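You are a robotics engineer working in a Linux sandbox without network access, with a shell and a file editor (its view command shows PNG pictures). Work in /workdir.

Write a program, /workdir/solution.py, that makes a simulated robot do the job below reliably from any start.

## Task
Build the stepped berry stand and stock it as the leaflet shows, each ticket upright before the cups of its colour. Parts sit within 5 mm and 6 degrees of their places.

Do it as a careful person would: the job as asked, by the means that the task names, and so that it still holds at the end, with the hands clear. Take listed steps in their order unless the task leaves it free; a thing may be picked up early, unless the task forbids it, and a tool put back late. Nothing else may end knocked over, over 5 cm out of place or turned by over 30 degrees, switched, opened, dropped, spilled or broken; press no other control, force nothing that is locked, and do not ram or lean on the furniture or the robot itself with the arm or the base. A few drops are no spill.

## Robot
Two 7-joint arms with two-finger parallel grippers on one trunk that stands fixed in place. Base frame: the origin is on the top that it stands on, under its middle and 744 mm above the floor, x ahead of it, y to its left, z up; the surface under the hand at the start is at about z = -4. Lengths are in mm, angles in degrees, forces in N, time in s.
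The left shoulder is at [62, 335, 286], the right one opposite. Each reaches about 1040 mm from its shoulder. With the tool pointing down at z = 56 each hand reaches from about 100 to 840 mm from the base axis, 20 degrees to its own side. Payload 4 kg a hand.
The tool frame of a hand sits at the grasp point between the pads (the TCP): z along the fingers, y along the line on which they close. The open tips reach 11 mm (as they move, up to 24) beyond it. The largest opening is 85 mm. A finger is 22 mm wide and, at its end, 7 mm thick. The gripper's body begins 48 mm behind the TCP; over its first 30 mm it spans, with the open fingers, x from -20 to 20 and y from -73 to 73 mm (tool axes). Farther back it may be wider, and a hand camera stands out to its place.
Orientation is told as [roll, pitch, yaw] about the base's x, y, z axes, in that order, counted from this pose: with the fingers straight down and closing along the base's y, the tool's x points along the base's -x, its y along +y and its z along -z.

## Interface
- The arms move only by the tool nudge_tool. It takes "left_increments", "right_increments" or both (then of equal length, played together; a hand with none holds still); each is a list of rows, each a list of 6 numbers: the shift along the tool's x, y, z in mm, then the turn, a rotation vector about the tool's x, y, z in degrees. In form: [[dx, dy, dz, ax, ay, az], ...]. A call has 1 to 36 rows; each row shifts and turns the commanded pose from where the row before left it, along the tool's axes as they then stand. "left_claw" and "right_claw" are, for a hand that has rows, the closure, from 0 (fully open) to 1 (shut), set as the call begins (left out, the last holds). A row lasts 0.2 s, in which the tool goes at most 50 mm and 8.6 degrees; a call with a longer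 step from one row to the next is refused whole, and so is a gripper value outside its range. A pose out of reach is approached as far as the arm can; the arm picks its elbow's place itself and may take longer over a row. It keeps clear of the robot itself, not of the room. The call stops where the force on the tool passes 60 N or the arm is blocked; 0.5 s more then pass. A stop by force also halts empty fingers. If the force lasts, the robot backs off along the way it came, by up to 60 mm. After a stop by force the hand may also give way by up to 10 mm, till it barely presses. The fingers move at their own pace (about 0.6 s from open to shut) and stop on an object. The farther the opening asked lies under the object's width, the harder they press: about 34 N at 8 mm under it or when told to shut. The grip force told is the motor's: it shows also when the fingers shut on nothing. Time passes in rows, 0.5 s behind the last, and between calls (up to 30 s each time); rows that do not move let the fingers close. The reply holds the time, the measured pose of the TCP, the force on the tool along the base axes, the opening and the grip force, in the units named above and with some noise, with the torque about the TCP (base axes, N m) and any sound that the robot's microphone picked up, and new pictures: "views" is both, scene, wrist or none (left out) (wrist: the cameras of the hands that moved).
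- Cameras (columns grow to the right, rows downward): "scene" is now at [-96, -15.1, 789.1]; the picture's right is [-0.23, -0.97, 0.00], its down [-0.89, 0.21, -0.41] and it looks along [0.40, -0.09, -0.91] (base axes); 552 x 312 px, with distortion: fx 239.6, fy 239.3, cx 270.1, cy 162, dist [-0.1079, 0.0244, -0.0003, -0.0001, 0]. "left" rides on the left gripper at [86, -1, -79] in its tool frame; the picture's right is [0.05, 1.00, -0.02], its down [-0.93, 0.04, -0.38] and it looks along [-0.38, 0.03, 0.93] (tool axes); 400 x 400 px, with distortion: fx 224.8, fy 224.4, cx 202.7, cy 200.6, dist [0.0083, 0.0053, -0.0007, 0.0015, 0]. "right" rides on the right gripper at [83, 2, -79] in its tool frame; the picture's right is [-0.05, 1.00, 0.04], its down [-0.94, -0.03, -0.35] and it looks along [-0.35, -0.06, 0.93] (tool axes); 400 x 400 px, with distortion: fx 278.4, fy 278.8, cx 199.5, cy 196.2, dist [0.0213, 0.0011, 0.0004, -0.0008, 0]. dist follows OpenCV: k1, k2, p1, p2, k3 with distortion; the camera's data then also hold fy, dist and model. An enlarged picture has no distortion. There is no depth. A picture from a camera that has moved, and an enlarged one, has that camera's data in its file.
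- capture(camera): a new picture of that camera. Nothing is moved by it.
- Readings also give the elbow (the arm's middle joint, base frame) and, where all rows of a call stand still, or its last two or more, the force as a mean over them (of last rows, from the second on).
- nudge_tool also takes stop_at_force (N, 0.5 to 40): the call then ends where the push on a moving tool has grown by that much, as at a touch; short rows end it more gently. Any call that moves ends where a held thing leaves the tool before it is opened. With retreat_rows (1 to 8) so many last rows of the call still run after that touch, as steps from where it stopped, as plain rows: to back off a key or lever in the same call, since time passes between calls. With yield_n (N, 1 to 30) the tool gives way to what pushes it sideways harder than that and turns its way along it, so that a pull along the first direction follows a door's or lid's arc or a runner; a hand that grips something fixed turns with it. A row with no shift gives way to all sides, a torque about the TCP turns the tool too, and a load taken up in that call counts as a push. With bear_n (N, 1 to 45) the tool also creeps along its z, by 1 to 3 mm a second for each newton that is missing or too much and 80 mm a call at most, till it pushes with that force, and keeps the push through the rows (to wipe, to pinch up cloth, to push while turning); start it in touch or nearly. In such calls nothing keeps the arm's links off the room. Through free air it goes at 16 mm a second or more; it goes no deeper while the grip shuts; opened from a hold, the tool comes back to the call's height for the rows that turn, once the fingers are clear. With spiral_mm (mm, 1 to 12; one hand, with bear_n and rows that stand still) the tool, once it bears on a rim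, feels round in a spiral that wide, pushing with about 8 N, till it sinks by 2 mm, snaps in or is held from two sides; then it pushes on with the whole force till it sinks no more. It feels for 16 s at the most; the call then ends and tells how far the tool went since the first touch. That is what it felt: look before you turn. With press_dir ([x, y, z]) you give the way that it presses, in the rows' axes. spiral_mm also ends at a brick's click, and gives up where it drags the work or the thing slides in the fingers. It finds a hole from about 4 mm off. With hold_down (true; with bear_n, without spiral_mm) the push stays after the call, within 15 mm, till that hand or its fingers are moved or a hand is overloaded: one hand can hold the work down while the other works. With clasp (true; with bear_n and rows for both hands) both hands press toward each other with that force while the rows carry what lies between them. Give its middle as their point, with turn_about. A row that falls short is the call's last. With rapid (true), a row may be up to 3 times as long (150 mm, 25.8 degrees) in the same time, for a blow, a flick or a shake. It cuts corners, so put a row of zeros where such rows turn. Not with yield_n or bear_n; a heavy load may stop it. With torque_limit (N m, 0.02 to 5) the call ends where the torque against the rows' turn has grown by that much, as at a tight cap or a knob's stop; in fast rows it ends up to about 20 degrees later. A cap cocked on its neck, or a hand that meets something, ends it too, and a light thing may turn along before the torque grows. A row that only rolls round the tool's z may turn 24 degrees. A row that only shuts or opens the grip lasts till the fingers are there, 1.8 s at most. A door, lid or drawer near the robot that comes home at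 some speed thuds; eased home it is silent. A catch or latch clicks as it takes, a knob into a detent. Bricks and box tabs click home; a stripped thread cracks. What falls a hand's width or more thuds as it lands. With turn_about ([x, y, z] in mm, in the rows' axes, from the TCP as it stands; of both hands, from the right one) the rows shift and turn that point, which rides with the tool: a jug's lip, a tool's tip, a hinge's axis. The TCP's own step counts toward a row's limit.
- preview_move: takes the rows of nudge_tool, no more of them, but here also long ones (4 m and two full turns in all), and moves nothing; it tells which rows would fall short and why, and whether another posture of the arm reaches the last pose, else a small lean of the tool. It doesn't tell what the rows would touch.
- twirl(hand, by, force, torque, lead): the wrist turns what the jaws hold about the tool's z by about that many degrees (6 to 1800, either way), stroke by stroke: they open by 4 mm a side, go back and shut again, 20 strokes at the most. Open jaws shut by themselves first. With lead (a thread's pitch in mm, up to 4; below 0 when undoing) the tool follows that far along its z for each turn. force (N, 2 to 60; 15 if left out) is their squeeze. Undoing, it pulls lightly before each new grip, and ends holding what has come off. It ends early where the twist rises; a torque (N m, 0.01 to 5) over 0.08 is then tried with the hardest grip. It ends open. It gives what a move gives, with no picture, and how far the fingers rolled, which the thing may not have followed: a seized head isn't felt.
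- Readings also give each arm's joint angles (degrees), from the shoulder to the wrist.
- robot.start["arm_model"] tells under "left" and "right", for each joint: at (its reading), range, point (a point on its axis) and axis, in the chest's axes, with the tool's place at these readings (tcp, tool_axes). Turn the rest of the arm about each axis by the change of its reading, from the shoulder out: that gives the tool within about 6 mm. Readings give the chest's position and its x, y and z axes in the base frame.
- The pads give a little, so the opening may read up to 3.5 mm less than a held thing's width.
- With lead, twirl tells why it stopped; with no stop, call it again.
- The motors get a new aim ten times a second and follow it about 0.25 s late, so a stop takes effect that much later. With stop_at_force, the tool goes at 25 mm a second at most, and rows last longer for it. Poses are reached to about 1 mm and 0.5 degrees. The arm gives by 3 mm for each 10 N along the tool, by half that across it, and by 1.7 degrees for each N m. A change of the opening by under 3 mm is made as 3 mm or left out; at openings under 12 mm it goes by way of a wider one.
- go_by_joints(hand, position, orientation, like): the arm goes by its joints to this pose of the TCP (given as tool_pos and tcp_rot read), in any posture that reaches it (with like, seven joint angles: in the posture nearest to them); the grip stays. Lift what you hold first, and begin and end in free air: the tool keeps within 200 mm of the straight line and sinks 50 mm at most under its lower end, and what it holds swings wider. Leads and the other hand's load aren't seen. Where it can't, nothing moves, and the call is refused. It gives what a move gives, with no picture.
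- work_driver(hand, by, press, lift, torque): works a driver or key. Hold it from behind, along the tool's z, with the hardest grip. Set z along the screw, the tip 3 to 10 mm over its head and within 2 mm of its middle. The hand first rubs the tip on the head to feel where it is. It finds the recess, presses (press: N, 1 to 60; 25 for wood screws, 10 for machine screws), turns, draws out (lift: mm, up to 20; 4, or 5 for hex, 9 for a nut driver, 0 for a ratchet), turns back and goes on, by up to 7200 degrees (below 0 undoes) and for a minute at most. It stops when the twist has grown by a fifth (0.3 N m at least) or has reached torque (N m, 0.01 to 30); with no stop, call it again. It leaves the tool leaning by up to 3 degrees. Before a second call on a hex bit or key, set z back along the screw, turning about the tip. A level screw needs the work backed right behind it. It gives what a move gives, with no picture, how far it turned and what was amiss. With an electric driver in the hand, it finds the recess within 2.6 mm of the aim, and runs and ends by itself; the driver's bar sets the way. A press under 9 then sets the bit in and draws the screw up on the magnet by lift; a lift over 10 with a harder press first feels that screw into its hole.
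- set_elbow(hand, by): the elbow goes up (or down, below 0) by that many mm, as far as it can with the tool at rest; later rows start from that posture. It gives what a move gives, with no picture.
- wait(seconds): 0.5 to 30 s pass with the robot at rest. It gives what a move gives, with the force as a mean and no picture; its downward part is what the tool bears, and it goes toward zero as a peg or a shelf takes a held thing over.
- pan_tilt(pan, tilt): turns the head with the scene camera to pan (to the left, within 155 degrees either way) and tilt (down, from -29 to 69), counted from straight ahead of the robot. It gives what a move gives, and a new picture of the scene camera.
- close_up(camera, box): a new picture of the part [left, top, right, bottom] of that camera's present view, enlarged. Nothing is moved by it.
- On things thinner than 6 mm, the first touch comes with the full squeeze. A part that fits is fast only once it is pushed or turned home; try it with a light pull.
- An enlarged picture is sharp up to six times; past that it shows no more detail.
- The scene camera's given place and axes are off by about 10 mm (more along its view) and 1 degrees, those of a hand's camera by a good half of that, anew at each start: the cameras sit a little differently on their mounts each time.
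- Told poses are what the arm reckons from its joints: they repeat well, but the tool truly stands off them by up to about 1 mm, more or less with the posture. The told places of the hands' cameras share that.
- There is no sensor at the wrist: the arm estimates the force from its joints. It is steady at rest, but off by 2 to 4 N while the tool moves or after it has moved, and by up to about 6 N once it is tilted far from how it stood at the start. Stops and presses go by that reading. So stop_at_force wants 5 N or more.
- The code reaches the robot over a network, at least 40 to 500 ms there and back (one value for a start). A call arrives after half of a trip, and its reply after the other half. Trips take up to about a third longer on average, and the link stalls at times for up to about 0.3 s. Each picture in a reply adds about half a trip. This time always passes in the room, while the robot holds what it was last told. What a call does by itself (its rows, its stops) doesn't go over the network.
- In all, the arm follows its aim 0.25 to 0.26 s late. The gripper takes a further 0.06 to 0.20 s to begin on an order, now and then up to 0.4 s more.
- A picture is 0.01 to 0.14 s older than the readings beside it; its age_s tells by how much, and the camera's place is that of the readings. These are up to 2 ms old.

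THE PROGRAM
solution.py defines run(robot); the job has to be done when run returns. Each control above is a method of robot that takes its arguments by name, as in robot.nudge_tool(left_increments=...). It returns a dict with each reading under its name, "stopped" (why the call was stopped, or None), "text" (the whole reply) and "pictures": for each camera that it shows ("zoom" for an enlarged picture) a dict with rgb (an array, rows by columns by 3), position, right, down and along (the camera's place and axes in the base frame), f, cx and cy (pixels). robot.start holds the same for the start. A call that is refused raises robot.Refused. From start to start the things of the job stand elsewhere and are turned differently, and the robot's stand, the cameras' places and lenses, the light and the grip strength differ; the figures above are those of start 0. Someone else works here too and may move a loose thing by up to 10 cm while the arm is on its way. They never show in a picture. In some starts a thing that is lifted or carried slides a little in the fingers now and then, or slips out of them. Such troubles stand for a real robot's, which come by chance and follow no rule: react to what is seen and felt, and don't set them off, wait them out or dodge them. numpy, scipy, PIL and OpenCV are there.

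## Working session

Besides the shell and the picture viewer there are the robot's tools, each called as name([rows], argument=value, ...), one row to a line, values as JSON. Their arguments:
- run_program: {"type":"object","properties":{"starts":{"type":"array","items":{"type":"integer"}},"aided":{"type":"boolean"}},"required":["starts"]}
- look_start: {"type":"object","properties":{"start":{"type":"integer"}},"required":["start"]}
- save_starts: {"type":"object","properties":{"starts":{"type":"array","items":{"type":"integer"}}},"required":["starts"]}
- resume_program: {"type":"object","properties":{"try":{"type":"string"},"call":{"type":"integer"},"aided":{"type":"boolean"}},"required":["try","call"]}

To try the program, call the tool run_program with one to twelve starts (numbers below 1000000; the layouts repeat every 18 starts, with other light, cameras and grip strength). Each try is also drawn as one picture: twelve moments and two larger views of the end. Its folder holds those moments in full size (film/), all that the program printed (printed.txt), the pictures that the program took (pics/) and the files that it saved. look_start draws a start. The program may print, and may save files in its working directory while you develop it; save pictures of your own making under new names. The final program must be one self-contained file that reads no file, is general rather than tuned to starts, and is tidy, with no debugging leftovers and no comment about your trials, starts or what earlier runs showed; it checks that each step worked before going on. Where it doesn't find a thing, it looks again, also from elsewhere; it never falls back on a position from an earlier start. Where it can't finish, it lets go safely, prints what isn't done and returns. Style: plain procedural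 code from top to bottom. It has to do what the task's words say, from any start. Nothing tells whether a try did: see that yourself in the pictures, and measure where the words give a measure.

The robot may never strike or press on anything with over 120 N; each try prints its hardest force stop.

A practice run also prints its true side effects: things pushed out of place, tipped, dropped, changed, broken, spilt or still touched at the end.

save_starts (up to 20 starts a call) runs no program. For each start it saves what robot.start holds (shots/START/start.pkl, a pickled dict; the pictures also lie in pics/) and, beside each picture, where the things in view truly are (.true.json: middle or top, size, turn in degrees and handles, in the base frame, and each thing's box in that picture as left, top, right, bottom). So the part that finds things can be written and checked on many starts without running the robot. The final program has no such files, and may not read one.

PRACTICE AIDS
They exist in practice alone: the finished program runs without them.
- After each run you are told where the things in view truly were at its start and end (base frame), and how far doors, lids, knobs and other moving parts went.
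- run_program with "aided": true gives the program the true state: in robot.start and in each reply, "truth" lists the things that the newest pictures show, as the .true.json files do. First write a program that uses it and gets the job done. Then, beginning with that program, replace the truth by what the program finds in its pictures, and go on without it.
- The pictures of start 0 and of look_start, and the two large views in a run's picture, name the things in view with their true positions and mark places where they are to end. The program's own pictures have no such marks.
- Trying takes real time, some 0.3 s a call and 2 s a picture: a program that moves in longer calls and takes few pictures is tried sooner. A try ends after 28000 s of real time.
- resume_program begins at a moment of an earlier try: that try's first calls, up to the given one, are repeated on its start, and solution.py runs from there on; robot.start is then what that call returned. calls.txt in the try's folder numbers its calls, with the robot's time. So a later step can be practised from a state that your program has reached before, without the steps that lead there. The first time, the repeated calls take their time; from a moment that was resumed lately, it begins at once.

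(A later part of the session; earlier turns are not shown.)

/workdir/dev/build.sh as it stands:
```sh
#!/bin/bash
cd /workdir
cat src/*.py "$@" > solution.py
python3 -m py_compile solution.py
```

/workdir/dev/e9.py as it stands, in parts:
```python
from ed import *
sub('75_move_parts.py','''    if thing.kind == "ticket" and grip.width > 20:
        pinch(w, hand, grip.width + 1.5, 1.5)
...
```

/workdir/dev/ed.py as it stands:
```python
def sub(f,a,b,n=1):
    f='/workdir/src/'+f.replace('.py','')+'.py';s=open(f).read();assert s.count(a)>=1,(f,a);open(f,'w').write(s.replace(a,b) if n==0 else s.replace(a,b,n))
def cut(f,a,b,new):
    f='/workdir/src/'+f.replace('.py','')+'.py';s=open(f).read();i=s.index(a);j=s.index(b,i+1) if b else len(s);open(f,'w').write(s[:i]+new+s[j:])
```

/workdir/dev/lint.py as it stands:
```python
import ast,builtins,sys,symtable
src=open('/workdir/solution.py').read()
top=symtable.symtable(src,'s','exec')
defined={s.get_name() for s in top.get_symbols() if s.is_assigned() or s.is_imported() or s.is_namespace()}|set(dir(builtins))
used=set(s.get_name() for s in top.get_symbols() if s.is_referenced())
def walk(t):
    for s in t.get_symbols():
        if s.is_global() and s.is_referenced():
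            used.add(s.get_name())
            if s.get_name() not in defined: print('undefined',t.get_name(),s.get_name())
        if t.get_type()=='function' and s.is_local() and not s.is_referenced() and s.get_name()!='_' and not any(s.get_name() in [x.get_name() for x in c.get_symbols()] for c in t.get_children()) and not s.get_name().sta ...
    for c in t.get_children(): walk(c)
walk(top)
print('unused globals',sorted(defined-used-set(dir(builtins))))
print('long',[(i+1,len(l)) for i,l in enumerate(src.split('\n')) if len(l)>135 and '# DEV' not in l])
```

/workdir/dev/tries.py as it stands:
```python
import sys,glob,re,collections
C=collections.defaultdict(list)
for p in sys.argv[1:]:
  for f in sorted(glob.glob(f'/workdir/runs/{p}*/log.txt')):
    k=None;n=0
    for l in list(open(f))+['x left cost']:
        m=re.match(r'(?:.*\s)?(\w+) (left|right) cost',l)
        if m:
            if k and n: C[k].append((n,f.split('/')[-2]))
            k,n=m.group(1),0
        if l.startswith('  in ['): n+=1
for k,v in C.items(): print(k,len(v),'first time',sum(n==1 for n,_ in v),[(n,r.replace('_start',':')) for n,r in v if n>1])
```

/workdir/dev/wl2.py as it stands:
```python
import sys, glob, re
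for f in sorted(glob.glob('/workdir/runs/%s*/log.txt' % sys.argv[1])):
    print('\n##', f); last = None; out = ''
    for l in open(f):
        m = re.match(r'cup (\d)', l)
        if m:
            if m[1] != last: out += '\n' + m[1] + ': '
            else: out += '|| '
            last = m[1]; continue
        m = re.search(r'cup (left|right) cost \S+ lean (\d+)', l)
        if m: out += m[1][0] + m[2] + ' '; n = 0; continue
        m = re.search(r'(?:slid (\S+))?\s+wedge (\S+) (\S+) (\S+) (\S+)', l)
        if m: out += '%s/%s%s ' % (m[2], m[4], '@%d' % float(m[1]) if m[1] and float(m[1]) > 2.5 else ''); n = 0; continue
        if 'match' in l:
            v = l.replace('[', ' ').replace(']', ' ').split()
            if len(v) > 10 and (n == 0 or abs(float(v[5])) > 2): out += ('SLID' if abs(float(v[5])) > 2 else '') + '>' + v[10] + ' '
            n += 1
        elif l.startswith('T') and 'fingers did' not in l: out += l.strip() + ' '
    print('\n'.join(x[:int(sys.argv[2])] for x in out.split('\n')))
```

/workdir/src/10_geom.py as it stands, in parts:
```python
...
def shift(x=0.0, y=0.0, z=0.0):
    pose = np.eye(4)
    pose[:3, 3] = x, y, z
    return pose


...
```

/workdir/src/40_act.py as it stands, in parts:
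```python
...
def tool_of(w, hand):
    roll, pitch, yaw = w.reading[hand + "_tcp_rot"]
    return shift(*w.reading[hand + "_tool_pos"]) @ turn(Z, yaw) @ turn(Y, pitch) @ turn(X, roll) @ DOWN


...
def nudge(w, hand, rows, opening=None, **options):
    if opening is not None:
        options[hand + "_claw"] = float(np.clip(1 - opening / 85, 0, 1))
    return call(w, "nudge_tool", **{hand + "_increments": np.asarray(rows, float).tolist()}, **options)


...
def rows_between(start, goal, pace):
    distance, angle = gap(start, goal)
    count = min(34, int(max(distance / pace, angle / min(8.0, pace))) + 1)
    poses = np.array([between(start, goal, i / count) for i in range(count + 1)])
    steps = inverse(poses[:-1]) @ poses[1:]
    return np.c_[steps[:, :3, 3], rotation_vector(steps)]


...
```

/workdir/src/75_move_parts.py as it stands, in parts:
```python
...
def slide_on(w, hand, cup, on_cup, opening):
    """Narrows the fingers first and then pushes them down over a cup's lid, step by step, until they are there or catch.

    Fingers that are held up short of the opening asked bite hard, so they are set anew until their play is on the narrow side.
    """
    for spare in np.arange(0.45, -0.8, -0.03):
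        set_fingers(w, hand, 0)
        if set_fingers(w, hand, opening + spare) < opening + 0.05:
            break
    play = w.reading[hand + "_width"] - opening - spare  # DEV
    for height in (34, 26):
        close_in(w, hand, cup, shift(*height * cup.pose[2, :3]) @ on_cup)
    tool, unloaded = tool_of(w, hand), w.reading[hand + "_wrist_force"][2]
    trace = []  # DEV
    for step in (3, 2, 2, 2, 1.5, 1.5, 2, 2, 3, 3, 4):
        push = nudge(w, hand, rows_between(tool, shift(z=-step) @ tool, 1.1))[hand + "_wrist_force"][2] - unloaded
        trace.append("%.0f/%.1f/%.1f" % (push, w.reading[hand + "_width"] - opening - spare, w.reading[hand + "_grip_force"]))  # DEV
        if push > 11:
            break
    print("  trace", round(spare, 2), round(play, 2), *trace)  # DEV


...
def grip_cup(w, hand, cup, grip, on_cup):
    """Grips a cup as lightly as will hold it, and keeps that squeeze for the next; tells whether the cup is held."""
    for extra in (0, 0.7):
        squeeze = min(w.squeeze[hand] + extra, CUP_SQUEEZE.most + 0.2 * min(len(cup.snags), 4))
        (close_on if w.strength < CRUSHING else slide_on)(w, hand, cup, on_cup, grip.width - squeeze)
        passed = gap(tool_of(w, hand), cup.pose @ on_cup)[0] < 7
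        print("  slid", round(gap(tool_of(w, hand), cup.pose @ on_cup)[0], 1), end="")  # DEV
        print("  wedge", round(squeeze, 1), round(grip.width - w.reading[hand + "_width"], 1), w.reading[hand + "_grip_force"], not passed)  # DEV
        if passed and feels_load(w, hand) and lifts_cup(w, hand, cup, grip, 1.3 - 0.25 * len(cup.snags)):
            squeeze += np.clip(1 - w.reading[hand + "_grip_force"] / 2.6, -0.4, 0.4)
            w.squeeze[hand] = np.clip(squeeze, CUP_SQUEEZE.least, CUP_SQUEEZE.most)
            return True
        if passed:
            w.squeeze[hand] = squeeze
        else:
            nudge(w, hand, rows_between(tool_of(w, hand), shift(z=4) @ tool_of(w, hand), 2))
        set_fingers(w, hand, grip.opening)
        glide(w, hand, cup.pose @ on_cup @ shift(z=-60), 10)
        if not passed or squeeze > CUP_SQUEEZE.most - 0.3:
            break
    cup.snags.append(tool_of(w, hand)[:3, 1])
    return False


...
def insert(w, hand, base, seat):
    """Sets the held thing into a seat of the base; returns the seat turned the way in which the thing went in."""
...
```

```bash
cd /workdir; python3 dev/wl2.py 056 150
```

```text
## /workdir/runs/056_start1/log.txt

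0: r0 3.5/3.4@3 >3.2 || r0 3.5/3.8@3 >2.0 || r0 3.5/2.6 >1.6 
1: r0 3.8/3.7@4 SLID>1.9 4.5/4.4@14 r0 3.8/3.8@3 >2.3 || r0 3.7/3.2@2 >1.9 || r0 4.1/3.3@2 >2.4 
2: r0 4.4/6.7@15 r0 4.4/6.7@17 r12 4.4/6.7@15 r24 4.4/5.9@19 r24 4.4/4.9@5 >3.3 || r0 4.4/6.7@17 r0 4.4/3.7@6 >3.0 || r0 4.0/4.8@12 r12 4.0/4.4@3 >2.7
3: r0 4.1/2.4@4 >2.0 || r0 4.5/4.6@6 >3.1 || r0 4.1/4.7@5 >3.3 
4: l12 3.5/3.7@4 >1.7 || l12 3.5/3.1@4 >2.1 || l12 3.8/4.8@7 r24 4.1/5.0@3 >3.4 
5: r12 4.0/3.3@2 >2.2 || r12 4.3/4.5@3 >3.1 || r12 4.3/6.7@17 r12 4.3/4.2@3 >2.5 
6: r12 4.3/4.0@3 >3.0 || r12 3.9/3.5 >3.1 || r12 3.9/4.0 >1.9 
7: l24 3.8/5.4@7 l24 3.8/4.1@5 >2.1 || l24 3.7/2.3@4 >2.1 || l24 3.9/3.8@4 >2.2 
8: l0 4.2/5.7@16 l0 4.2/4.3@6 >2.8 || l0 4.1/3.3@4 >2.2 4.7/6.8@14 l0 4.1/4.7@13 l12 4.1/6.2@15 l12 4.1/4.7@7 r24 4.3/4.1@3 >2.4 || r24 4.1/3.0 >2.4 

## /workdir/runs/056_start104/log.txt

0: l0 3.5/3.3@3 >2.7 || l0 3.5/1.9 >1.6 || l0 3.9/4.3@4 >3.6 
1: r12 3.5/2.4 >2.1 || r12 3.7/3.3 >3.8 || r12 3.3/2.4 >1.6 
2: r0 3.7/3.4@2 >2.9 || r0 3.6/3.5 >2.7 || r0 3.6/2.1 >2.0 
3: r0 3.7/4.0@3 >3.1 || r0 3.5/2.8@2 >2.5 || r0 3.5/3.3@3 >2.4 
4: l0 3.7/4.1@3 >3.6 || l0 3.3/3.6 >2.8 || l0 3.2/2.0 >1.6 
5: l0 3.6/3.7@2 >2.7 || l0 3.5/2.3 >2.1 || l0 3.7/2.9 >2.3 
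6: l0 3.9/4.1@2 >3.6 || l0 3.5/2.5 >1.3 || l0 3.9/5.3@3 >3.8 
7: l12 3.5/3.1 >1.3 || l12 3.9/4.6@3 >3.8 || l12 3.7/3.1 >2.3 
8: l24 3.7/3.2@4 >2.5 || l24 3.7/4.4@4 >3.6 || l24 3.4/3.2@4 >2.0 

## /workdir/runs/056_start78/log.txt

0: l24 4.5/5.4@4 >4.9 || l24 4.5/4.3@5 >3.2 || r12 T fingers met l24 4.5/4.6@5 >3.5 
1: l12 4.5/5.9@3 >5.7 || l0 4.5/4.6@2 >4.2 || l0 4.5/4.0@3 >3.6 
2: l0 4.5/6.1@4 >5.4 || l0 4.5/5.6@14 l0 T blue cup is r24 4.5/4.7 >4.4 || l1 4.5/5.7@4 >5.3 
3: l12 4.5/5.3@3 >4.8 || l12 4.5/4.0@2 >3.8 || l12 4.5/5.4@3 >4.5 
4: l12 4.5/4.5@3 >3.5 || l12 4.5/4.7@8 r24 4.5/4.8 >5.2 || r24 4.5/5.2@2 >4.1 
5: r0 4.5/5.0@3 >4.5 || r0 4.5/5.6@15 l0 4.5/4.7 >3.8 || l0 4.5/4.9@2 >4.4 
6: r12 4.5/4.3@2 >4.1 || r12 4.5/5.3@2 >4.9 || r12 4.5/5.9@3 >5.2 
7: r0 4.5/4.6@3 >3.5 || r0 4.5/5.0@3 >4.6 SLID>4.6 || r0 4.5/4.1 >4.3 
8: l12 4.5/4.2@2 >4.3 T ped in row 8 l12 T blue cup is l24 l24 T lear way for l12 4.5/5.7@3 >4.5 || l12 4.5/6.3@3 >5.0 || l12 4.5/5.3@3 >4.1 

## /workdir/runs/056_start82/log.txt

0: r0 3.5/2.9 >1.8 || r0 3.7/6.0@11 r12 3.7/1.8 >1.1 || r0 4.1/3.9 >2.8 
1: r12 4.0/3.6 >2.7 || r12 4.0/3.1 >1.9 || r12 4.2/3.7 >2.3 
2: l12 3.5/2.9 >1.2 4.2/2.3 >1.3 || l12 4.6/3.8@2 >3.2 || l12 4.4/3.1@3 >2.3 
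3: r0 4.4/3.6@2 >2.2 || r0 4.3/5.0@2 >3.3 || r0 4.2/4.2@14 r12 4.2/3.5 >1.9 
4: r0 l0 4.1/3.0@8 r12 4.6/4.7@2 >2.6 || r0 4.3/5.6@7 r0 4.3/3.7 >1.8 || r0 
5: l12 4.1/4.0@2 >2.3 || l12 4.2/3.6@3 >2.3 || l12 4.2/3.1@3 >2.8 
6: r0 4.7/3.7@3 >3.0 || r0 4.5/4.4@12 l12 4.0/2.3@2 >1.4 || l12 4.4/2.4 >1.0 
7: r0 4.5/3.6 >2.3 || r0 4.7/4.6@2 >3.1 || r0 4.5/3.9 >2.5 
8: r12 4.5/3.5 >2.7 || r12 4.5/4.8 >3.0 || r12 4.3/2.8 >2.0 
```

```bash
cd /workdir && grep -E "^green cup" runs/056_start82/log.txt | cut -c1-70 | tr '\n' ';'; echo; awk '/^cup /{c=$2} /^(red|green|blue) cup/{col=$1} col=="green" && /trace|loose|stopped|match/{ if ($1=="loose") printf("%s ",$NF); else if ($1=="match") printf("m%s/%s ",$2,$NF); else print "\n" c, $0}' runs/056_start82/log.txt | cut -c1-170 | tail -n 32; grep -n -A14 "^cup 8" runs/056_start78/log.txt | head -24 | cut -c1-170
```

```text
green cup right cost 4.2 lean 12 [ 370.06 -333.63   -1.26];green cup right cost 4.1 lean 12 [ 370.27 -333.48   -1.1 ];green cup right cost 4.2 lean 12 [ 371.79 -334.05   -0.94];green cup right cost 3.4 lean 0 [ 569.52 -119.27   -1.28];green cup left cost 3.4 lean 0 [ 570.5  -119.45   -1.22];green cup right cost 5.5 lean 12 [ 570.68 -120.06   -1.08];green cup right cost 3.4 lean 0 [ 572.91 -115.06   -1.17];green cup right cost 5.1 lean 0 [ 573.67 -117.49   -1.32];green cup right cost 3.5 lean 0 [ 574.13 -114.74   -1.38];green cup right cost 3.8 lean 0 [ 480.61 -286.1    -1.22];green cup right cost 3.3 lean 0 [ 480.97 -286.49   -1.09];green cup right cost 3.5 lean 0 [ 482.35 -285.84   -0.93];
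0.94 0.89 0.86 
1   trace -0.09 -0.19 1/0.2/0.5 6/0.2/2.8 4/0.2/2.9 5/0.6/3.4 5/0.6/3.1 5/0.6/4.2 6/0.6/4.1 7/0.6/4.1 6/0.6/4.2 6/0.6/3.8 6/0.6/3.6
m0.94/2.7 m0.86/3.0 m0.86/2.1 0.94 0.96 0.87 
1   trace 0.09 -0.41 4/-0.0/1.0 4/-0.0/2.7 4/-0.0/2.8 4/-0.0/2.6 3/0.4/3.4 4/0.4/3.4 4/0.4/4.7 4/0.4/4.1 3/0.4/3.7 3/0.4/3.8 2/0.4/3.1
m0.96/1.9 m0.87/2.5 m0.87/1.5 0.93 0.91 0.86 
1   trace 0.24 -0.33 3/0.1/1.2 5/0.1/2.2 2/0.1/2.5 3/0.5/3.5 4/0.5/2.6 4/0.5/3.9 5/0.5/4.5 2/0.5/3.5 2/0.5/4.0 3/0.5/3.9 2/0.5/3.7
m0.91/2.3 m0.82/2.0 m0.83/2.1 0.96 0.88 0.8 0.72 
4   trace 0.03 -0.19 1/0.2/0.3 4/0.2/2.4 5/0.2/2.6 2/0.2/2.0 1/0.2/2.5 2/0.2/1.8 4/0.2/2.3 4/0.6/4.1 9/0.6/4.2 7/0.2/2.7 10/0.2/3.0
0.74 0.68 0.46 
4   trace 0.18 -0.15 -1/-0.1/0.0 1/-0.1/0.1 2/0.2/1.0 4/0.2/1.8 2/0.2/3.0 3/0.6/3.4 3/0.6/4.1 3/0.6/4.4 6/0.6/5.6 3/1.0/4.5 5/0.6/4.7
m0.93/2.6 m0.66/2.8 m0.68/3.2 0.8 0.63 0.51 
4   trace 0.45 -0.46 -0/-0.5/0.1 -1/-0.5/0.2 1/-0.1/0.7 2/-0.1/1.3 2/-0.1/1.3 2/-0.1/0.5 3/-0.1/0.9 3/-0.1/1.6 7/-0.1/2.5 8/0.3/3.5 13/0.7/5.6
0.77 0.66 0.55 
4   trace 0.3 -0.31 -1/-0.3/0.1 -2/-0.3/0.1 1/0.1/0.9 3/0.1/1.0 2/0.1/2.1 1/0.1/2.1 0/0.1/2.4 2/0.1/2.9 2/0.5/3.1 1/0.5/3.3 5/0.5/3.7
m0.86/1.8 m0.67/1.0 m0.68/2.4 0.71 0.45 0.35 0.9 0.86 0.75 
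7   trace 0.06 -0.14 5/-0.1/1.4 4/0.2/2.1 4/0.2/2.1 4/0.2/2.8 4/0.2/3.0 4/0.2/3.4 4/0.2/3.6 4/0.2/3.8 4/0.2/3.3 2/0.2/3.4 4/0.2/3.6
m0.96/2.3 m0.81/2.0 m0.8/1.7 0.92 0.82 0.78 
7   trace -0.27 -0.06 3/0.3/2.0 4/0.3/2.4 3/0.3/4.2 4/0.6/4.9 5/0.6/4.6 5/0.6/5.3 7/0.6/5.7 6/0.6/5.2 5/0.6/4.3 6/0.6/4.5 6/0.6/4.6
m0.95/3.1 m0.82/2.9 m0.82/2.8 0.93 0.82 0.81 
7   trace 0.21 -0.33 3/-0.0/1.3 4/-0.0/2.5 4/-0.0/3.1 4/0.4/3.9 3/0.4/3.8 4/0.4/4.2 4/0.4/4.5 6/0.4/5.7 4/0.4/3.5 3/0.4/3.7 5/0.4/3.9
m0.96/2.5 m0.78/2.9 m0.83/3.0 
273:cup 8 x
274-blue cup left cost 6.2 lean 12 [  -9.76 -194.37   -3.29]
275-  loose [-0.04  0.7   0.04  0.  ] 0.93
276-  loose [-0.16 -0.27  0.06 -0.  ] 0.84
277-  loose [ 0.2  -0.12  0.08 -0.  ] 0.85
278-  trace 0.09 -0.15 4/0.2/2.4 4/0.6/3.5 5/0.6/3.6 5/0.6/4.5 6/1.0/4.7 5/1.0/4.2 5/1.0/5.6 5/1.0/5.1 4/1.0/5.1 4/1.0/4.7 5/1.0/4.2
279-  slid 2.8  wedge 4.5 3.4 4.2 False
280-  match 0.97  held [ 0. -0.  0. -0. -0. -0.] 43.2 4.3
281-  match 0.91  held [0. 0. 0. 0. 0. 0.] 43.2 3.7
282-  match 0.77  held [ 0.31 -0.    1.47  0.    0.    0.  ] 43.2 4.2
283-   [1778] nudge_tool stopped: stopped in row 8 (left hand): the held thing left the tool; the commanded pose is now the 
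284-   GLIDE 1778 wanted [13.19  0.69 61.2   0.3  -0.2   0.  ] miss [-1.51 -0.75 -9.29  0.   -0.   -0.  ] [ 75.3  52.5 -56.2  85.2  56.6  73.4  56.8] [ 76.2  56.8 -53.7  
285-T ped in row 8
286-   [1779] nudge_tool stopped: stopped in row 3 (left hand): the force on the tool changed by as much as was asked; the c
287-blue cup left cost 5.6 lean 12 [ -10.57 -196.15   17.37]
--
304:cup 8 x
305-blue cup left cost 5.5 lean 12 [ -12.01 -196.19   -3.08]
306-  loose [-0.01  0.87  0.04 -0.  ] 0.88
307-  loose [-0.05  0.08  0.06 -0.  ] 0.86
308-  loose [-0.1  -0.05  0.05 -0.  ] 0.8
309-  trace 0.0 -0.06 4/0.3/2.5 5/0.7/2.5 7/0.7/5.2 5/1.1/5.4 5/1.1/5.3 5/1.5/5.8 6/1.5/7.0 5/1.5/7.1 6/1.5/6.5 6/1.5/6.0 7/1.5/6.3
310-  slid 3.6  wedge 4.5 3.0 6.3 False
311-  match 0.88  held [-0.49 -0.    0.1  -0.    0.    0.  ] 43.6 5.0
```

```bash
cd /workdir && grep -A4 "569.52 -119.27\|574.13 -114.74" runs/056_start82/log.txt | cut -c1-170; cat > /tmp/e.py <<'E'
import sys; sys.path.insert(0, 'dev')
from ed import *
cut('75_move_parts.py', '    tool, unloaded = ', '        trace.append', '''    tool, unloaded, push = tool_of(w, hand), w.reading[hand + "_wrist_force"][2], 0.0
    trace = []  # DEV
    for _ in range(30):
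        rows = rows_between(tool, shift(z=-np.clip((11.5 - push) / 3, 0.5, 2)) @ tool, 1.1)
        push = nudge(w, hand, rows)[hand + "_wrist_force"][2] - unloaded
''')
sub('75_move_parts.py', '        if push > 11:\n', '        if push > 10.5 or tool_of(w, hand)[2, 3] < (cup.pose @ on_cup)[2, 3] + 3:\n')
sub('75_move_parts.py', 'cup.pose @ on_cup)[0] < 7', 'cup.pose @ on_cup)[0] < 8.5')
sub('75_move_parts.py', '/ 2.6, -0.4', '/ 2.4, -0.4')
E
python3 /tmp/e.py
```

```text
green cup right cost 3.4 lean 0 [ 569.52 -119.27   -1.28]
  loose [ 0.98 -0.18  0.06 -0.  ] 0.96
  red cup 0.77T red cup has 
green cup left cost 3.4 lean 0 [ 570.5  -119.45   -1.22]
  loose [-0.23 -0.32  0.05  0.  ] 0.88
--
green cup right cost 3.5 lean 0 [ 574.13 -114.74   -1.38]
  loose [ 1.49 -1.66 -0.06 -0.  ] 0.71
  loose [-0.2  -0.25 -0.03  0.  ] 0.45
  loose [ 0.5  -0.11 -0.03 -0.  ] 0.35
  green cup 0.4T green cup is
```

```bash
cd /workdir && for k in cup ticket side tread; do echo -n "$k: "; cat runs/043_*/log.txt | grep -E "^  seat .*$k" | awk '{print $(NF-1)"/"$NF}' | sort -n | head -12 | tr '\n' ' '; echo; done; dev/build.sh dev/quiet.py; python3 dev/lint.py | grep undef; cat dev/g.sh
```

```text
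cup: 0.5/97 0.63/97 0.66/299 0.66/97 0.68/94 0.69/178 0.69/239 0.7/178 0.7/216 0.7/217 0.71/217 0.71/225 
ticket: 0.84/111 0.86/123 0.89/88 0.94/104 0.94/114 0.94/119 0.95/126 0.95/137 0.95/44 0.97/113 0.97/124 0.97/132 
side: 0.8/227 0.82/222 0.83/221 0.83/226 0.89/192 0.89/241 0.9/237 0.91/222 0.91/234 0.93/236 0.98/232 0.99/222 
tread: 0.91/145 0.92/179 0.93/189 0.93/191 0.94/198 0.95/166 0.95/174 0.95/174 0.95/176 0.96/179 0.96/200 0.96/201 
#!/bin/bash
cd /workdir
grep -E "TROUBLE|LOST|SOUND|GLIDE|REFUSED|MEASURE|SEEK|EXAMINE|^The |^Not done|^On |^Looking|^One view|DROP" runs/$1*/log.txt /dev/null | sed 's/runs.[0-9]*_start//; s/.log.txt//; s/array//g; s/  */ /g' | cut -c1-${2:-170}
```

run_program(starts=[119,120,124,125,114,117,110,115])

```text
start 119: the program ran to its end; ended at 1036 s after 676 calls; force stops 0; side effects: none; picture: runs/057_start119/film.png
truly, at the start (base frame, mm): grooved plinth middle [374.0, 53.0, 16.0], turned -93.0 degrees; stepped side middle [582.0, 306.0, 60.0], turned 59.0 degrees; stepped side middle [623.0, 281.0, 60.0], turned 59.0 degrees; cup tread middle [236.0, 362.0, 6.0], turned -109.0 degrees; cup tread middle [388.0, 347.0, 6.0], turned -100.0 degrees; cup tread middle [482.0, 354.0, 6.0], turned -98.0 degrees; cranberry cup middle [183.0, 77.0, 31.0], turned -113.0 degrees; cranberry cup middle [506.0, -227.0, 31.0], turned -33.0 degrees; cranberry cup middle [186.0, -325.0, 31.0], turned -126.0 degrees; cranberry ticket middle [430.0, -301.0, 23.0], turned -100.0 degrees; blueberry cup middle [267.0, -184.0, 31.0], turned -115.0 degrees; blueberry cup middle [560.0, -334.0, 31.0], turned 47.0 degrees; blueberry cup middle [178.0, -466.0, 31.0], turned -53.0 degrees; blueberry ticket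 middle [417.0, -372.0, 23.0], turned 80.0 degrees; gooseberry cup middle [128.0, -223.0, 31.0], turned 66.0 degrees; gooseberry cup middle [525.0, -67.0, 31.0], turned 157.0 degrees
truly, at the end (base frame, mm): grooved plinth middle [374.0, 53.0, 16.0], turned -93.0 degrees; stepped side middle [379.0, -68.0, 60.0], turned -3.0 degrees; stepped side middle [390.0, 172.0, 60.0], turned -3.0 degrees; cup tread middle [449.0, 49.0, 107.0], turned 88.0 degrees; cup tread middle [385.0, 52.0, 76.0], turned -93.0 degrees; cup tread middle [321.0, 55.0, 46.0], turned 87.0 degrees; cranberry cup middle [388.0, 123.0, 106.0], turned 164.0 degrees; cranberry cup middle [324.0, 125.0, 75.0], turned -36.0 degrees; cranberry cup middle [452.0, 121.0, 137.0], turned -159.0 degrees; cranberry ticket middle [273.0, 130.0, 40.0], turned 87.0 degrees; blueberry cup middle [321.0, 55.0, 75.0], turned -77.0 degrees; blueberry cup middle [385.0, 52.0, 106.0], turned 4.0 degrees; blueberry cup middle [450.0, 49.0, 137.0], turned 5.0 degrees; blueberry ticket middle [269.0, 57.0, 40.0], turned 87.0 degrees; gooseberry cup middle [382.0, -20.0, 106.0], turned -6.0 degrees; gooseberry cup middle [319.0, -17.0, 75.0], turned 35.0 degrees

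start 120: the program ran to its end; ended at 1597 s after 1013 calls; force stops 0; side effects: none; picture: runs/057_start120/film.png
truly, at the start (base frame, mm): grooved plinth middle [335.0, 50.0, 10.0], turned -105.0 degrees; stepped side middle [551.0, 316.0, 56.0], turned 84.0 degrees; stepped side middle [600.0, 311.0, 56.0], turned 84.0 degrees; cup tread middle [177.0, 515.0, 0.0], turned -128.0 degrees; cup tread middle [379.0, 365.0, 0.0], turned -93.0 degrees; cup tread middle [483.0, 355.0, 0.0], turned -102.0 degrees; cranberry cup middle [333.0, -142.0, 26.0], turned -136.0 degrees; cranberry cup middle [258.0, -155.0, 26.0], turned -162.0 degrees; cranberry cup middle [309.0, -238.0, 26.0], turned -119.0 degrees; cranberry ticket middle [405.0, -269.0, 17.0], turned -102.0 degrees; blueberry cup middle [287.0, -390.0, 26.0], turned 159.0 degrees; blueberry cup middle [484.0, -136.0, 26.0], turned 129.0 degrees; blueberry cup middle [517.0, -69.0, 26.0], turned -51.0 degrees; blueberry ticket middle [389.0, -341.0, 17.0], turned 78.0 degrees; gooseberry cup middle [169.0, -248.0, 26.0], turned -176.0 degrees; gooseberry cup middle [105.0, -21.0, 26.0], turned 151.0 degrees
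truly, at the end (base frame, mm): grooved plinth middle [335.0, 49.0, 10.0], turned -105.0 degrees; stepped side middle [378.0, 166.0, 56.0], turned -15.0 degrees; stepped side middle [315.0, -72.0, 56.0], turned -15.0 degrees; cup tread middle [347.0, 47.0, 72.0], turned 76.0 degrees; cup tread middle [284.0, 64.0, 41.0], turned -105.0 degrees; cup tread middle [410.0, 30.0, 104.0], turned 75.0 degrees; cranberry cup middle [428.0, 102.0, 134.0], turned -81.0 degrees; cranberry cup middle [302.0, 134.0, 71.0], turned -151.0 degrees; cranberry cup middle [366.0, 118.0, 103.0], turned -87.0 degrees; cranberry ticket middle [251.0, 148.0, 35.0], turned 75.0 degrees; blueberry cup middle [410.0, 30.0, 134.0], turned 174.0 degrees; blueberry cup middle [283.0, 63.0, 71.0], turned 157.0 degrees; blueberry cup middle [346.0, 46.0, 103.0], turned 5.0 degrees; blueberry ticket middle [232.0, 77.0, 35.0], turned -105.0 degrees; gooseberry cup middle [390.0, -40.0, 134.0], turned 122.0 degrees; gooseberry cup middle [264.0, -7.0, 71.0], turned 8.0 degrees

start 124: the program ran to its end; ended at 2085 s after 1415 calls; force stops 0; side effects: none; picture: runs/057_start124/film.png
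truly, at the start (base frame, mm): grooved plinth middle [370.0, -90.0, 14.0], turned -98.0 degrees; stepped side middle [480.0, 193.0, 58.0], turned 73.0 degrees; stepped side middle [526.0, 179.0, 58.0], turned 73.0 degrees; cup tread middle [166.0, 105.0, 3.0], turned -83.0 degrees; cup tread middle [248.0, 241.0, 3.0], turned -95.0 degrees; cup tread middle [345.0, 262.0, 3.0], turned -94.0 degrees; cranberry cup middle [639.0, -342.0, 29.0], turned -46.0 degrees; cranberry cup middle [370.0, -373.0, 29.0], turned 46.0 degrees; cranberry cup middle [125.0, -71.0, 29.0], turned 34.0 degrees; cranberry ticket middle [471.0, -375.0, 20.0], turned -89.0 degrees; blueberry cup middle [605.0, -419.0, 29.0], turned 111.0 degrees; blueberry cup middle [269.0, -303.0, 29.0], turned 172.0 degrees; blueberry ticket middle [472.0, -446.0, 20.0], turned -89.0 degrees; gooseberry cup middle [181.0, -295.0, 29.0], turned -164.0 degrees; gooseberry cup middle [250.0, -426.0, 29.0], turned -126.0 degrees; gooseberry cup middle [27.0, -208.0, 29.0], turned 80.0 degrees
truly, at the end (base frame, mm): grooved plinth middle [370.0, -90.0, 14.0], turned -98.0 degrees; stepped side middle [364.0, -209.0, 58.0], turned -8.0 degrees; stepped side middle [397.0, 26.0, 58.0], turned -8.0 degrees; cup tread middle [444.0, -100.0, 104.0], turned -98.0 degrees; cup tread middle [381.0, -91.0, 74.0], turned -98.0 degrees; cup tread middle [318.0, -82.0, 43.0], turned -98.0 degrees; cranberry cup middle [391.0, -21.0, 103.0], turned 45.0 degrees; cranberry cup middle [328.0, -12.0, 72.0], turned 54.0 degrees; cranberry cup middle [454.0, -31.0, 134.0], turned 16.0 degrees; cranberry ticket middle [275.0, -6.0, 37.0], turned -98.0 degrees; blueberry cup middle [444.0, -100.0, 134.0], turned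 -24.0 degrees; blueberry cup middle [318.0, -83.0, 72.0], turned -36.0 degrees; blueberry cup middle [381.0, -91.0, 103.0], turned 24.0 degrees; blueberry ticket middle [266.0, -76.0, 38.0], turned -98.0 degrees; gooseberry cup middle [434.0, -170.0, 134.0], turned 1.0 degrees; gooseberry cup middle [372.0, -161.0, 103.0], turned -12.0 degrees

start 125: the program ran to its end; ended at 1167 s after 761 calls; force stops 0; side effects: bs blueberry0 broken; bs gooseberry1 broken; picture: runs/057_start125/film.png
truly, at the start (base frame, mm): grooved plinth middle [403.0, 43.0, 15.0], turned 174.0 degrees; stepped side middle [564.0, 348.0, 64.0], turned 91.0 degrees; stepped side middle [617.0, 349.0, 64.0], turned 91.0 degrees; cup tread middle [179.0, 373.0, 4.0], turned -96.0 degrees; cup tread middle [394.0, 390.0, 4.0], turned -107.0 degrees; cup tread middle [476.0, 358.0, 4.0], turned -102.0 degrees; cranberry cup middle [191.0, -391.0, 32.0], turned -169.0 degrees; cranberry cup middle [561.0, -329.0, 32.0], turned 24.0 degrees; cranberry cup middle [395.0, -466.0, 32.0], turned -22.0 degrees; cranberry ticket middle [423.0, -255.0, 22.0], turned -102.0 degrees; blueberry cup middle [286.0, -203.0, 32.0], turned 93.0 degrees; blueberry cup middle [182.0, -246.0, 32.0], turned 153.0 degrees; blueberry cup middle [269.0, -323.0, 32.0], turned 42.0 degrees; blueberry ticket middle [439.0, -178.0, 22.0], turned 78.0 degrees; gooseberry cup middle [103.0, 128.0, 32.0], turned -44.0 degrees; gooseberry cup middle [136.0, -166.0, 32.0], turned 90.0 degrees
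truly, at the end (base frame, mm): grooved plinth middle [403.0, 43.0, 15.0], turned 174.0 degrees; stepped side middle [270.0, 44.0, 64.0], turned -95.0 degrees; stepped side middle [533.0, 18.0, 64.0], turned -95.0 degrees; cup tread middle [395.0, -39.0, 115.0], turned 175.0 degrees; cup tread middle [402.0, 31.0, 81.0], turned 175.0 degrees; cup tread middle [408.0, 102.0, 47.0], turned 174.0 degrees; cranberry cup middle [472.0, -46.0, 148.0], turned 175.0 degrees; cranberry cup middle [485.0, 96.0, 80.0], turned 94.0 degrees; cranberry cup middle [479.0, 24.0, 114.0], turned 62.0 degrees; cranberry ticket middle [493.0, 149.0, 41.0], turned -6.0 degrees; blueberry cup middle [397.0, -37.0, 148.0], turned 97.0 degrees; blueberry cup middle [402.0, 32.0, 114.0], turned 47.0 degrees; blueberry cup middle [408.0, 102.0, 80.0], turned 46.0 degrees; blueberry ticket middle [413.0, 157.0, 41.0], turned 175.0 degrees; gooseberry cup middle [323.0, 39.0, 114.0], turned -30.0 degrees; gooseberry cup middle [317.0, -32.0, 148.0], turned -155.0 degrees

start 114: the program ran to its end; ended at 1676 s after 869 calls; force stops 0; side effects: none; picture: runs/057_start114/film.png
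truly, at the start (base frame, mm): grooved plinth middle [263.0, 53.0, 14.0], turned -94.0 degrees; stepped side middle [441.0, 205.0, 59.0], turned 88.0 degrees; stepped side middle [490.0, 204.0, 59.0], turned 88.0 degrees; cup tread middle [171.0, 457.0, 3.0], turned 90.0 degrees; cup tread middle [294.0, 359.0, 3.0], turned -89.0 degrees; cup tread middle [391.0, 361.0, 3.0], turned -99.0 degrees; cranberry cup middle [194.0, -277.0, 29.0], turned -80.0 degrees; cranberry cup middle [339.0, -446.0, 29.0], turned 23.0 degrees; cranberry cup middle [559.0, -266.0, 29.0], turned 162.0 degrees; cranberry ticket middle [406.0, -256.0, 20.0], turned -93.0 degrees; blueberry cup middle [226.0, -165.0, 29.0], turned -106.0 degrees; blueberry cup middle [-10.0, -194.0, 29.0], turned 32.0 degrees; blueberry cup middle [430.0, -64.0, 29.0], turned -80.0 degrees; blueberry ticket middle [410.0, -184.0, 21.0], turned -93.0 degrees; gooseberry cup middle [342.0, -383.0, 29.0], turned 162.0 degrees; gooseberry cup middle [101.0, -166.0, 29.0], turned 80.0 degrees
truly, at the end (base frame, mm): grooved plinth middle [263.0, 53.0, 14.0], turned -94.0 degrees; stepped side middle [283.0, 173.0, 59.0], turned -4.0 degrees; stepped side middle [266.0, -69.0, 59.0], turned -4.0 degrees; cup tread middle [338.0, 47.0, 106.0], turned -94.0 degrees; cup tread middle [274.0, 52.0, 75.0], turned -94.0 degrees; cup tread middle [210.0, 56.0, 44.0], turned 86.0 degrees; cranberry cup middle [279.0, 123.0, 105.0], turned -72.0 degrees; cranberry cup middle [343.0, 119.0, 136.0], turned -11.0 degrees; cranberry cup middle [216.0, 129.0, 73.0], turned -111.0 degrees; cranberry ticket middle [163.0, 132.0, 38.0], turned 86.0 degrees; blueberry cup middle [275.0, 52.0, 105.0], turned -69.0 degrees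; blueberry cup middle [338.0, 46.0, 136.0], turned -63.0 degrees; blueberry cup middle [209.0, 57.0, 73.0], turned 165.0 degrees; blueberry ticket middle [158.0, 60.0, 38.0], turned 86.0 degrees; gooseberry cup middle [334.0, -24.0, 136.0], turned -141.0 degrees; gooseberry cup middle [204.0, -15.0, 73.0], turned -33.0 degrees

start 117: the program ran to its end; ended at 3637 s after 2212 calls; force stops 0; side effects: none; picture: runs/057_start117/film.png
truly, at the start (base frame, mm): grooved plinth middle [294.0, 150.0, 14.0], turned -90.0 degrees; stepped side middle [496.0, 464.0, 61.0], turned 102.0 degrees; stepped side middle [545.0, 474.0, 61.0], turned 102.0 degrees; cup tread middle [118.0, 518.0, 4.0], turned -139.0 degrees; cup tread middle [286.0, 525.0, 4.0], turned -93.0 degrees; cup tread middle [387.0, 523.0, 4.0], turned -99.0 degrees; cranberry cup middle [123.0, 87.0, 30.0], turned -117.0 degrees; cranberry cup middle [217.0, -112.0, 30.0], turned -162.0 degrees; cranberry cup middle [567.0, -165.0, 30.0], turned -98.0 degrees; cranberry ticket middle [416.0, -132.0, 21.0], turned -91.0 degrees; blueberry cup middle [307.0, -75.0, 30.0], turned -162.0 degrees; blueberry cup middle [530.0, -277.0, 30.0], turned -33.0 degrees; blueberry cup middle [212.0, -281.0, 30.0], turned -98.0 degrees; blueberry ticket middle [417.0, -58.0, 21.0], turned 89.0 degrees; gooseberry cup middle [247.0, -216.0, 30.0], turned -10.0 degrees; gooseberry cup middle [524.0, -39.0, 30.0], turned -6.0 degrees
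truly, at the end (base frame, mm): grooved plinth middle [295.0, 150.0, 14.0], turned -90.0 degrees; stepped side middle [305.0, 26.0, 61.0], turned -1.0 degrees; stepped side middle [307.0, 274.0, 61.0], turned 0.0 degrees; cup tread middle [372.0, 149.0, 109.0], turned 89.0 degrees; cup tread middle [306.0, 149.0, 77.0], turned 90.0 degrees; cup tread middle [240.0, 150.0, 45.0], turned 90.0 degrees; cranberry cup middle [372.0, 223.0, 140.0], turned 65.0 degrees; cranberry cup middle [240.0, 225.0, 76.0], turned -100.0 degrees; cranberry cup middle [307.0, 224.0, 108.0], turned 153.0 degrees; cranberry ticket middle [416.0, -132.0, 21.0], turned -91.0 degrees; blueberry cup middle [240.0, 150.0, 76.0], turned -160.0 degrees; blueberry cup middle [535.0, -282.0, 31.0], turned -35.0 degrees; blueberry cup middle [213.0, -286.0, 31.0], turned -100.0 degrees; blueberry ticket middle [417.0, -58.0, 21.0], turned 89.0 degrees; gooseberry cup middle [247.0, -216.0, 30.0], turned -10.0 degrees; gooseberry cup middle [524.0, -39.0, 30.0], turned -6.0 degrees

start 110: the program ran to its end; ended at 1790 s after 1067 calls; force stops 0; side effects: none; picture: runs/057_start110/film.png
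truly, at the start (base frame, mm): grooved plinth middle [351.0, -73.0, 7.0], turned -94.0 degrees; stepped side middle [538.0, 266.0, 54.0], turned 76.0 degrees; stepped side middle [587.0, 253.0, 54.0], turned 76.0 degrees; cup tread middle [192.0, 274.0, -3.0], turned -89.0 degrees; cup tread middle [292.0, 244.0, -3.0], turned -88.0 degrees; cup tread middle [423.0, 271.0, -3.0], turned -94.0 degrees; cranberry cup middle [343.0, -589.0, 23.0], turned 58.0 degrees; cranberry cup middle [516.0, -127.0, 23.0], turned 57.0 degrees; cranberry cup middle [566.0, -366.0, 23.0], turned 5.0 degrees; cranberry ticket middle [453.0, -357.0, 14.0], turned -98.0 degrees; blueberry cup middle [266.0, -439.0, 23.0], turned -133.0 degrees; blueberry cup middle [531.0, -480.0, 23.0], turned -178.0 degrees; blueberry ticket middle [442.0, -431.0, 14.0], turned 82.0 degrees; gooseberry cup middle [265.0, -323.0, 23.0], turned 143.0 degrees; gooseberry cup middle [357.0, -315.0, 23.0], turned 99.0 degrees; gooseberry cup middle [115.0, -242.0, 23.0], turned -97.0 degrees
truly, at the end (base frame, mm): grooved plinth middle [351.0, -73.0, 7.0], turned -94.0 degrees; stepped side middle [352.0, -198.0, 54.0], turned -5.0 degrees; stepped side middle [372.0, 50.0, 54.0], turned -4.0 degrees; cup tread middle [428.0, -79.0, 102.0], turned -94.0 degrees; cup tread middle [363.0, -74.0, 70.0], turned -94.0 degrees; cup tread middle [297.0, -69.0, 38.0], turned -95.0 degrees; cranberry cup middle [435.0, -5.0, 133.0], turned 61.0 degrees; cranberry cup middle [369.0, 0.0, 101.0], turned 43.0 degrees; cranberry cup middle [303.0, 5.0, 69.0], turned 19.0 degrees; cranberry ticket middle [246.0, 10.0, 32.0], turned 85.0 degrees; blueberry cup middle [430.0, -80.0, 133.0], turned -78.0 degrees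; blueberry cup middle [297.0, -69.0, 69.0], turned -18.0 degrees; blueberry cup middle [362.0, -75.0, 101.0], turned 172.0 degrees; blueberry ticket middle [242.0, -65.0, 33.0], turned 86.0 degrees; gooseberry cup middle [290.0, -143.0, 69.0], turned 57.0 degrees; gooseberry cup middle [356.0, -147.0, 101.0], turned -166.0 degrees

start 115: the program ran to its end; ended at 2392 s after 1331 calls; force stops 0; side effects: none; picture: runs/057_start115/film.png
truly, at the start (base frame, mm): grooved plinth middle [368.0, -36.0, 8.0], turned -97.0 degrees; stepped side middle [560.0, 278.0, 58.0], turned 63.0 degrees; stepped side middle [608.0, 254.0, 58.0], turned 63.0 degrees; cup tread middle [201.0, 293.0, -3.0], turned 81.0 degrees; cup tread middle [319.0, 358.0, -3.0], turned -102.0 degrees; cup tread middle [445.0, 294.0, -3.0], turned -105.0 degrees; cranberry cup middle [177.0, -87.0, 26.0], turned 75.0 degrees; cranberry cup middle [353.0, -294.0, 26.0], turned -91.0 degrees; cranberry cup middle [265.0, -329.0, 26.0], turned 169.0 degrees; cranberry ticket middle [439.0, -354.0, 16.0], turned -98.0 degrees; blueberry cup middle [531.0, -306.0, 26.0], turned 112.0 degrees; blueberry cup middle [609.0, -430.0, 26.0], turned 5.0 degrees; blueberry cup middle [174.0, -217.0, 26.0], turned 99.0 degrees; blueberry ticket middle [427.0, -433.0, 16.0], turned 82.0 degrees; gooseberry cup middle [147.0, 110.0, 26.0], turned -50.0 degrees; gooseberry cup middle [154.0, -368.0, 26.0], turned 163.0 degrees
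truly, at the end (base frame, mm): grooved plinth middle [368.0, -36.0, 8.0], turned -97.0 degrees; stepped side middle [363.0, -170.0, 58.0], turned -7.0 degrees; stepped side middle [397.0, 94.0, 58.0], turned -7.0 degrees; cup tread middle [450.0, -46.0, 110.0], turned 82.0 degrees; cup tread middle [380.0, -38.0, 76.0], turned -98.0 degrees; cup tread middle [310.0, -29.0, 41.0], turned 83.0 degrees; cranberry cup middle [460.0, 33.0, 143.0], turned 127.0 degrees; cranberry cup middle [320.0, 50.0, 74.0], turned -55.0 degrees; cranberry cup middle [391.0, 41.0, 109.0], turned -150.0 degrees; cranberry ticket middle [262.0, 57.0, 35.0], turned 82.0 degrees; blueberry cup middle [380.0, -37.0, 109.0], turned 134.0 degrees; blueberry cup middle [310.0, -28.0, 74.0], turned 38.0 degrees; blueberry cup middle [450.0, -47.0, 143.0], turned 119.0 degrees; blueberry ticket middle [252.0, -22.0, 35.0], turned -97.0 degrees; gooseberry cup middle [300.0, -108.0, 74.0], turned 62.0 degrees; gooseberry cup middle [440.0, -125.0, 143.0], turned 146.0 degrees
```

```bash
cd /workdir && ls runs | tail -20 && cat dev/g.sh && python3 dev/tries.py 057 | tail -30 && wc -l src/*.py
```

```text
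052_start82
053_start104
053_start74
053_start78
053_start82
054_start104
054_start78
055_start78
056_start1
056_start104
056_start78
056_start82
057_start110
057_start114
057_start115
057_start117
057_start119
057_start120
057_start124
057_start125
#!/bin/bash
cd /workdir
grep -E "TROUBLE|LOST|SOUND|GLIDE|REFUSED|MEASURE|SEEK|EXAMINE|^The |^Not done|^On |^Looking|^One view|DROP" runs/$1*/log.txt /dev/null | sed 's/runs.[0-9]*_start//; s/.log.txt//; s/array//g; s/  */ /g' | cut -c1-${2:-170}
side 16 first time 16 []
tread 24 first time 24 []
cup 67 first time 67 []
ticket 21 first time 20 [(2, '057:119')]
    75 src/00_head.py
   148 src/10_geom.py
   229 src/20_shapes.py
    71 src/25_clear.py
   118 src/30_see.py
   237 src/40_act.py
   269 src/50_find.py
   145 src/60_survey.py
   159 src/70_plan.py
   226 src/72_check.py
   271 src/75_move_parts.py
   102 src/78_recover.py
    88 src/80_world.py
  2138 total
```

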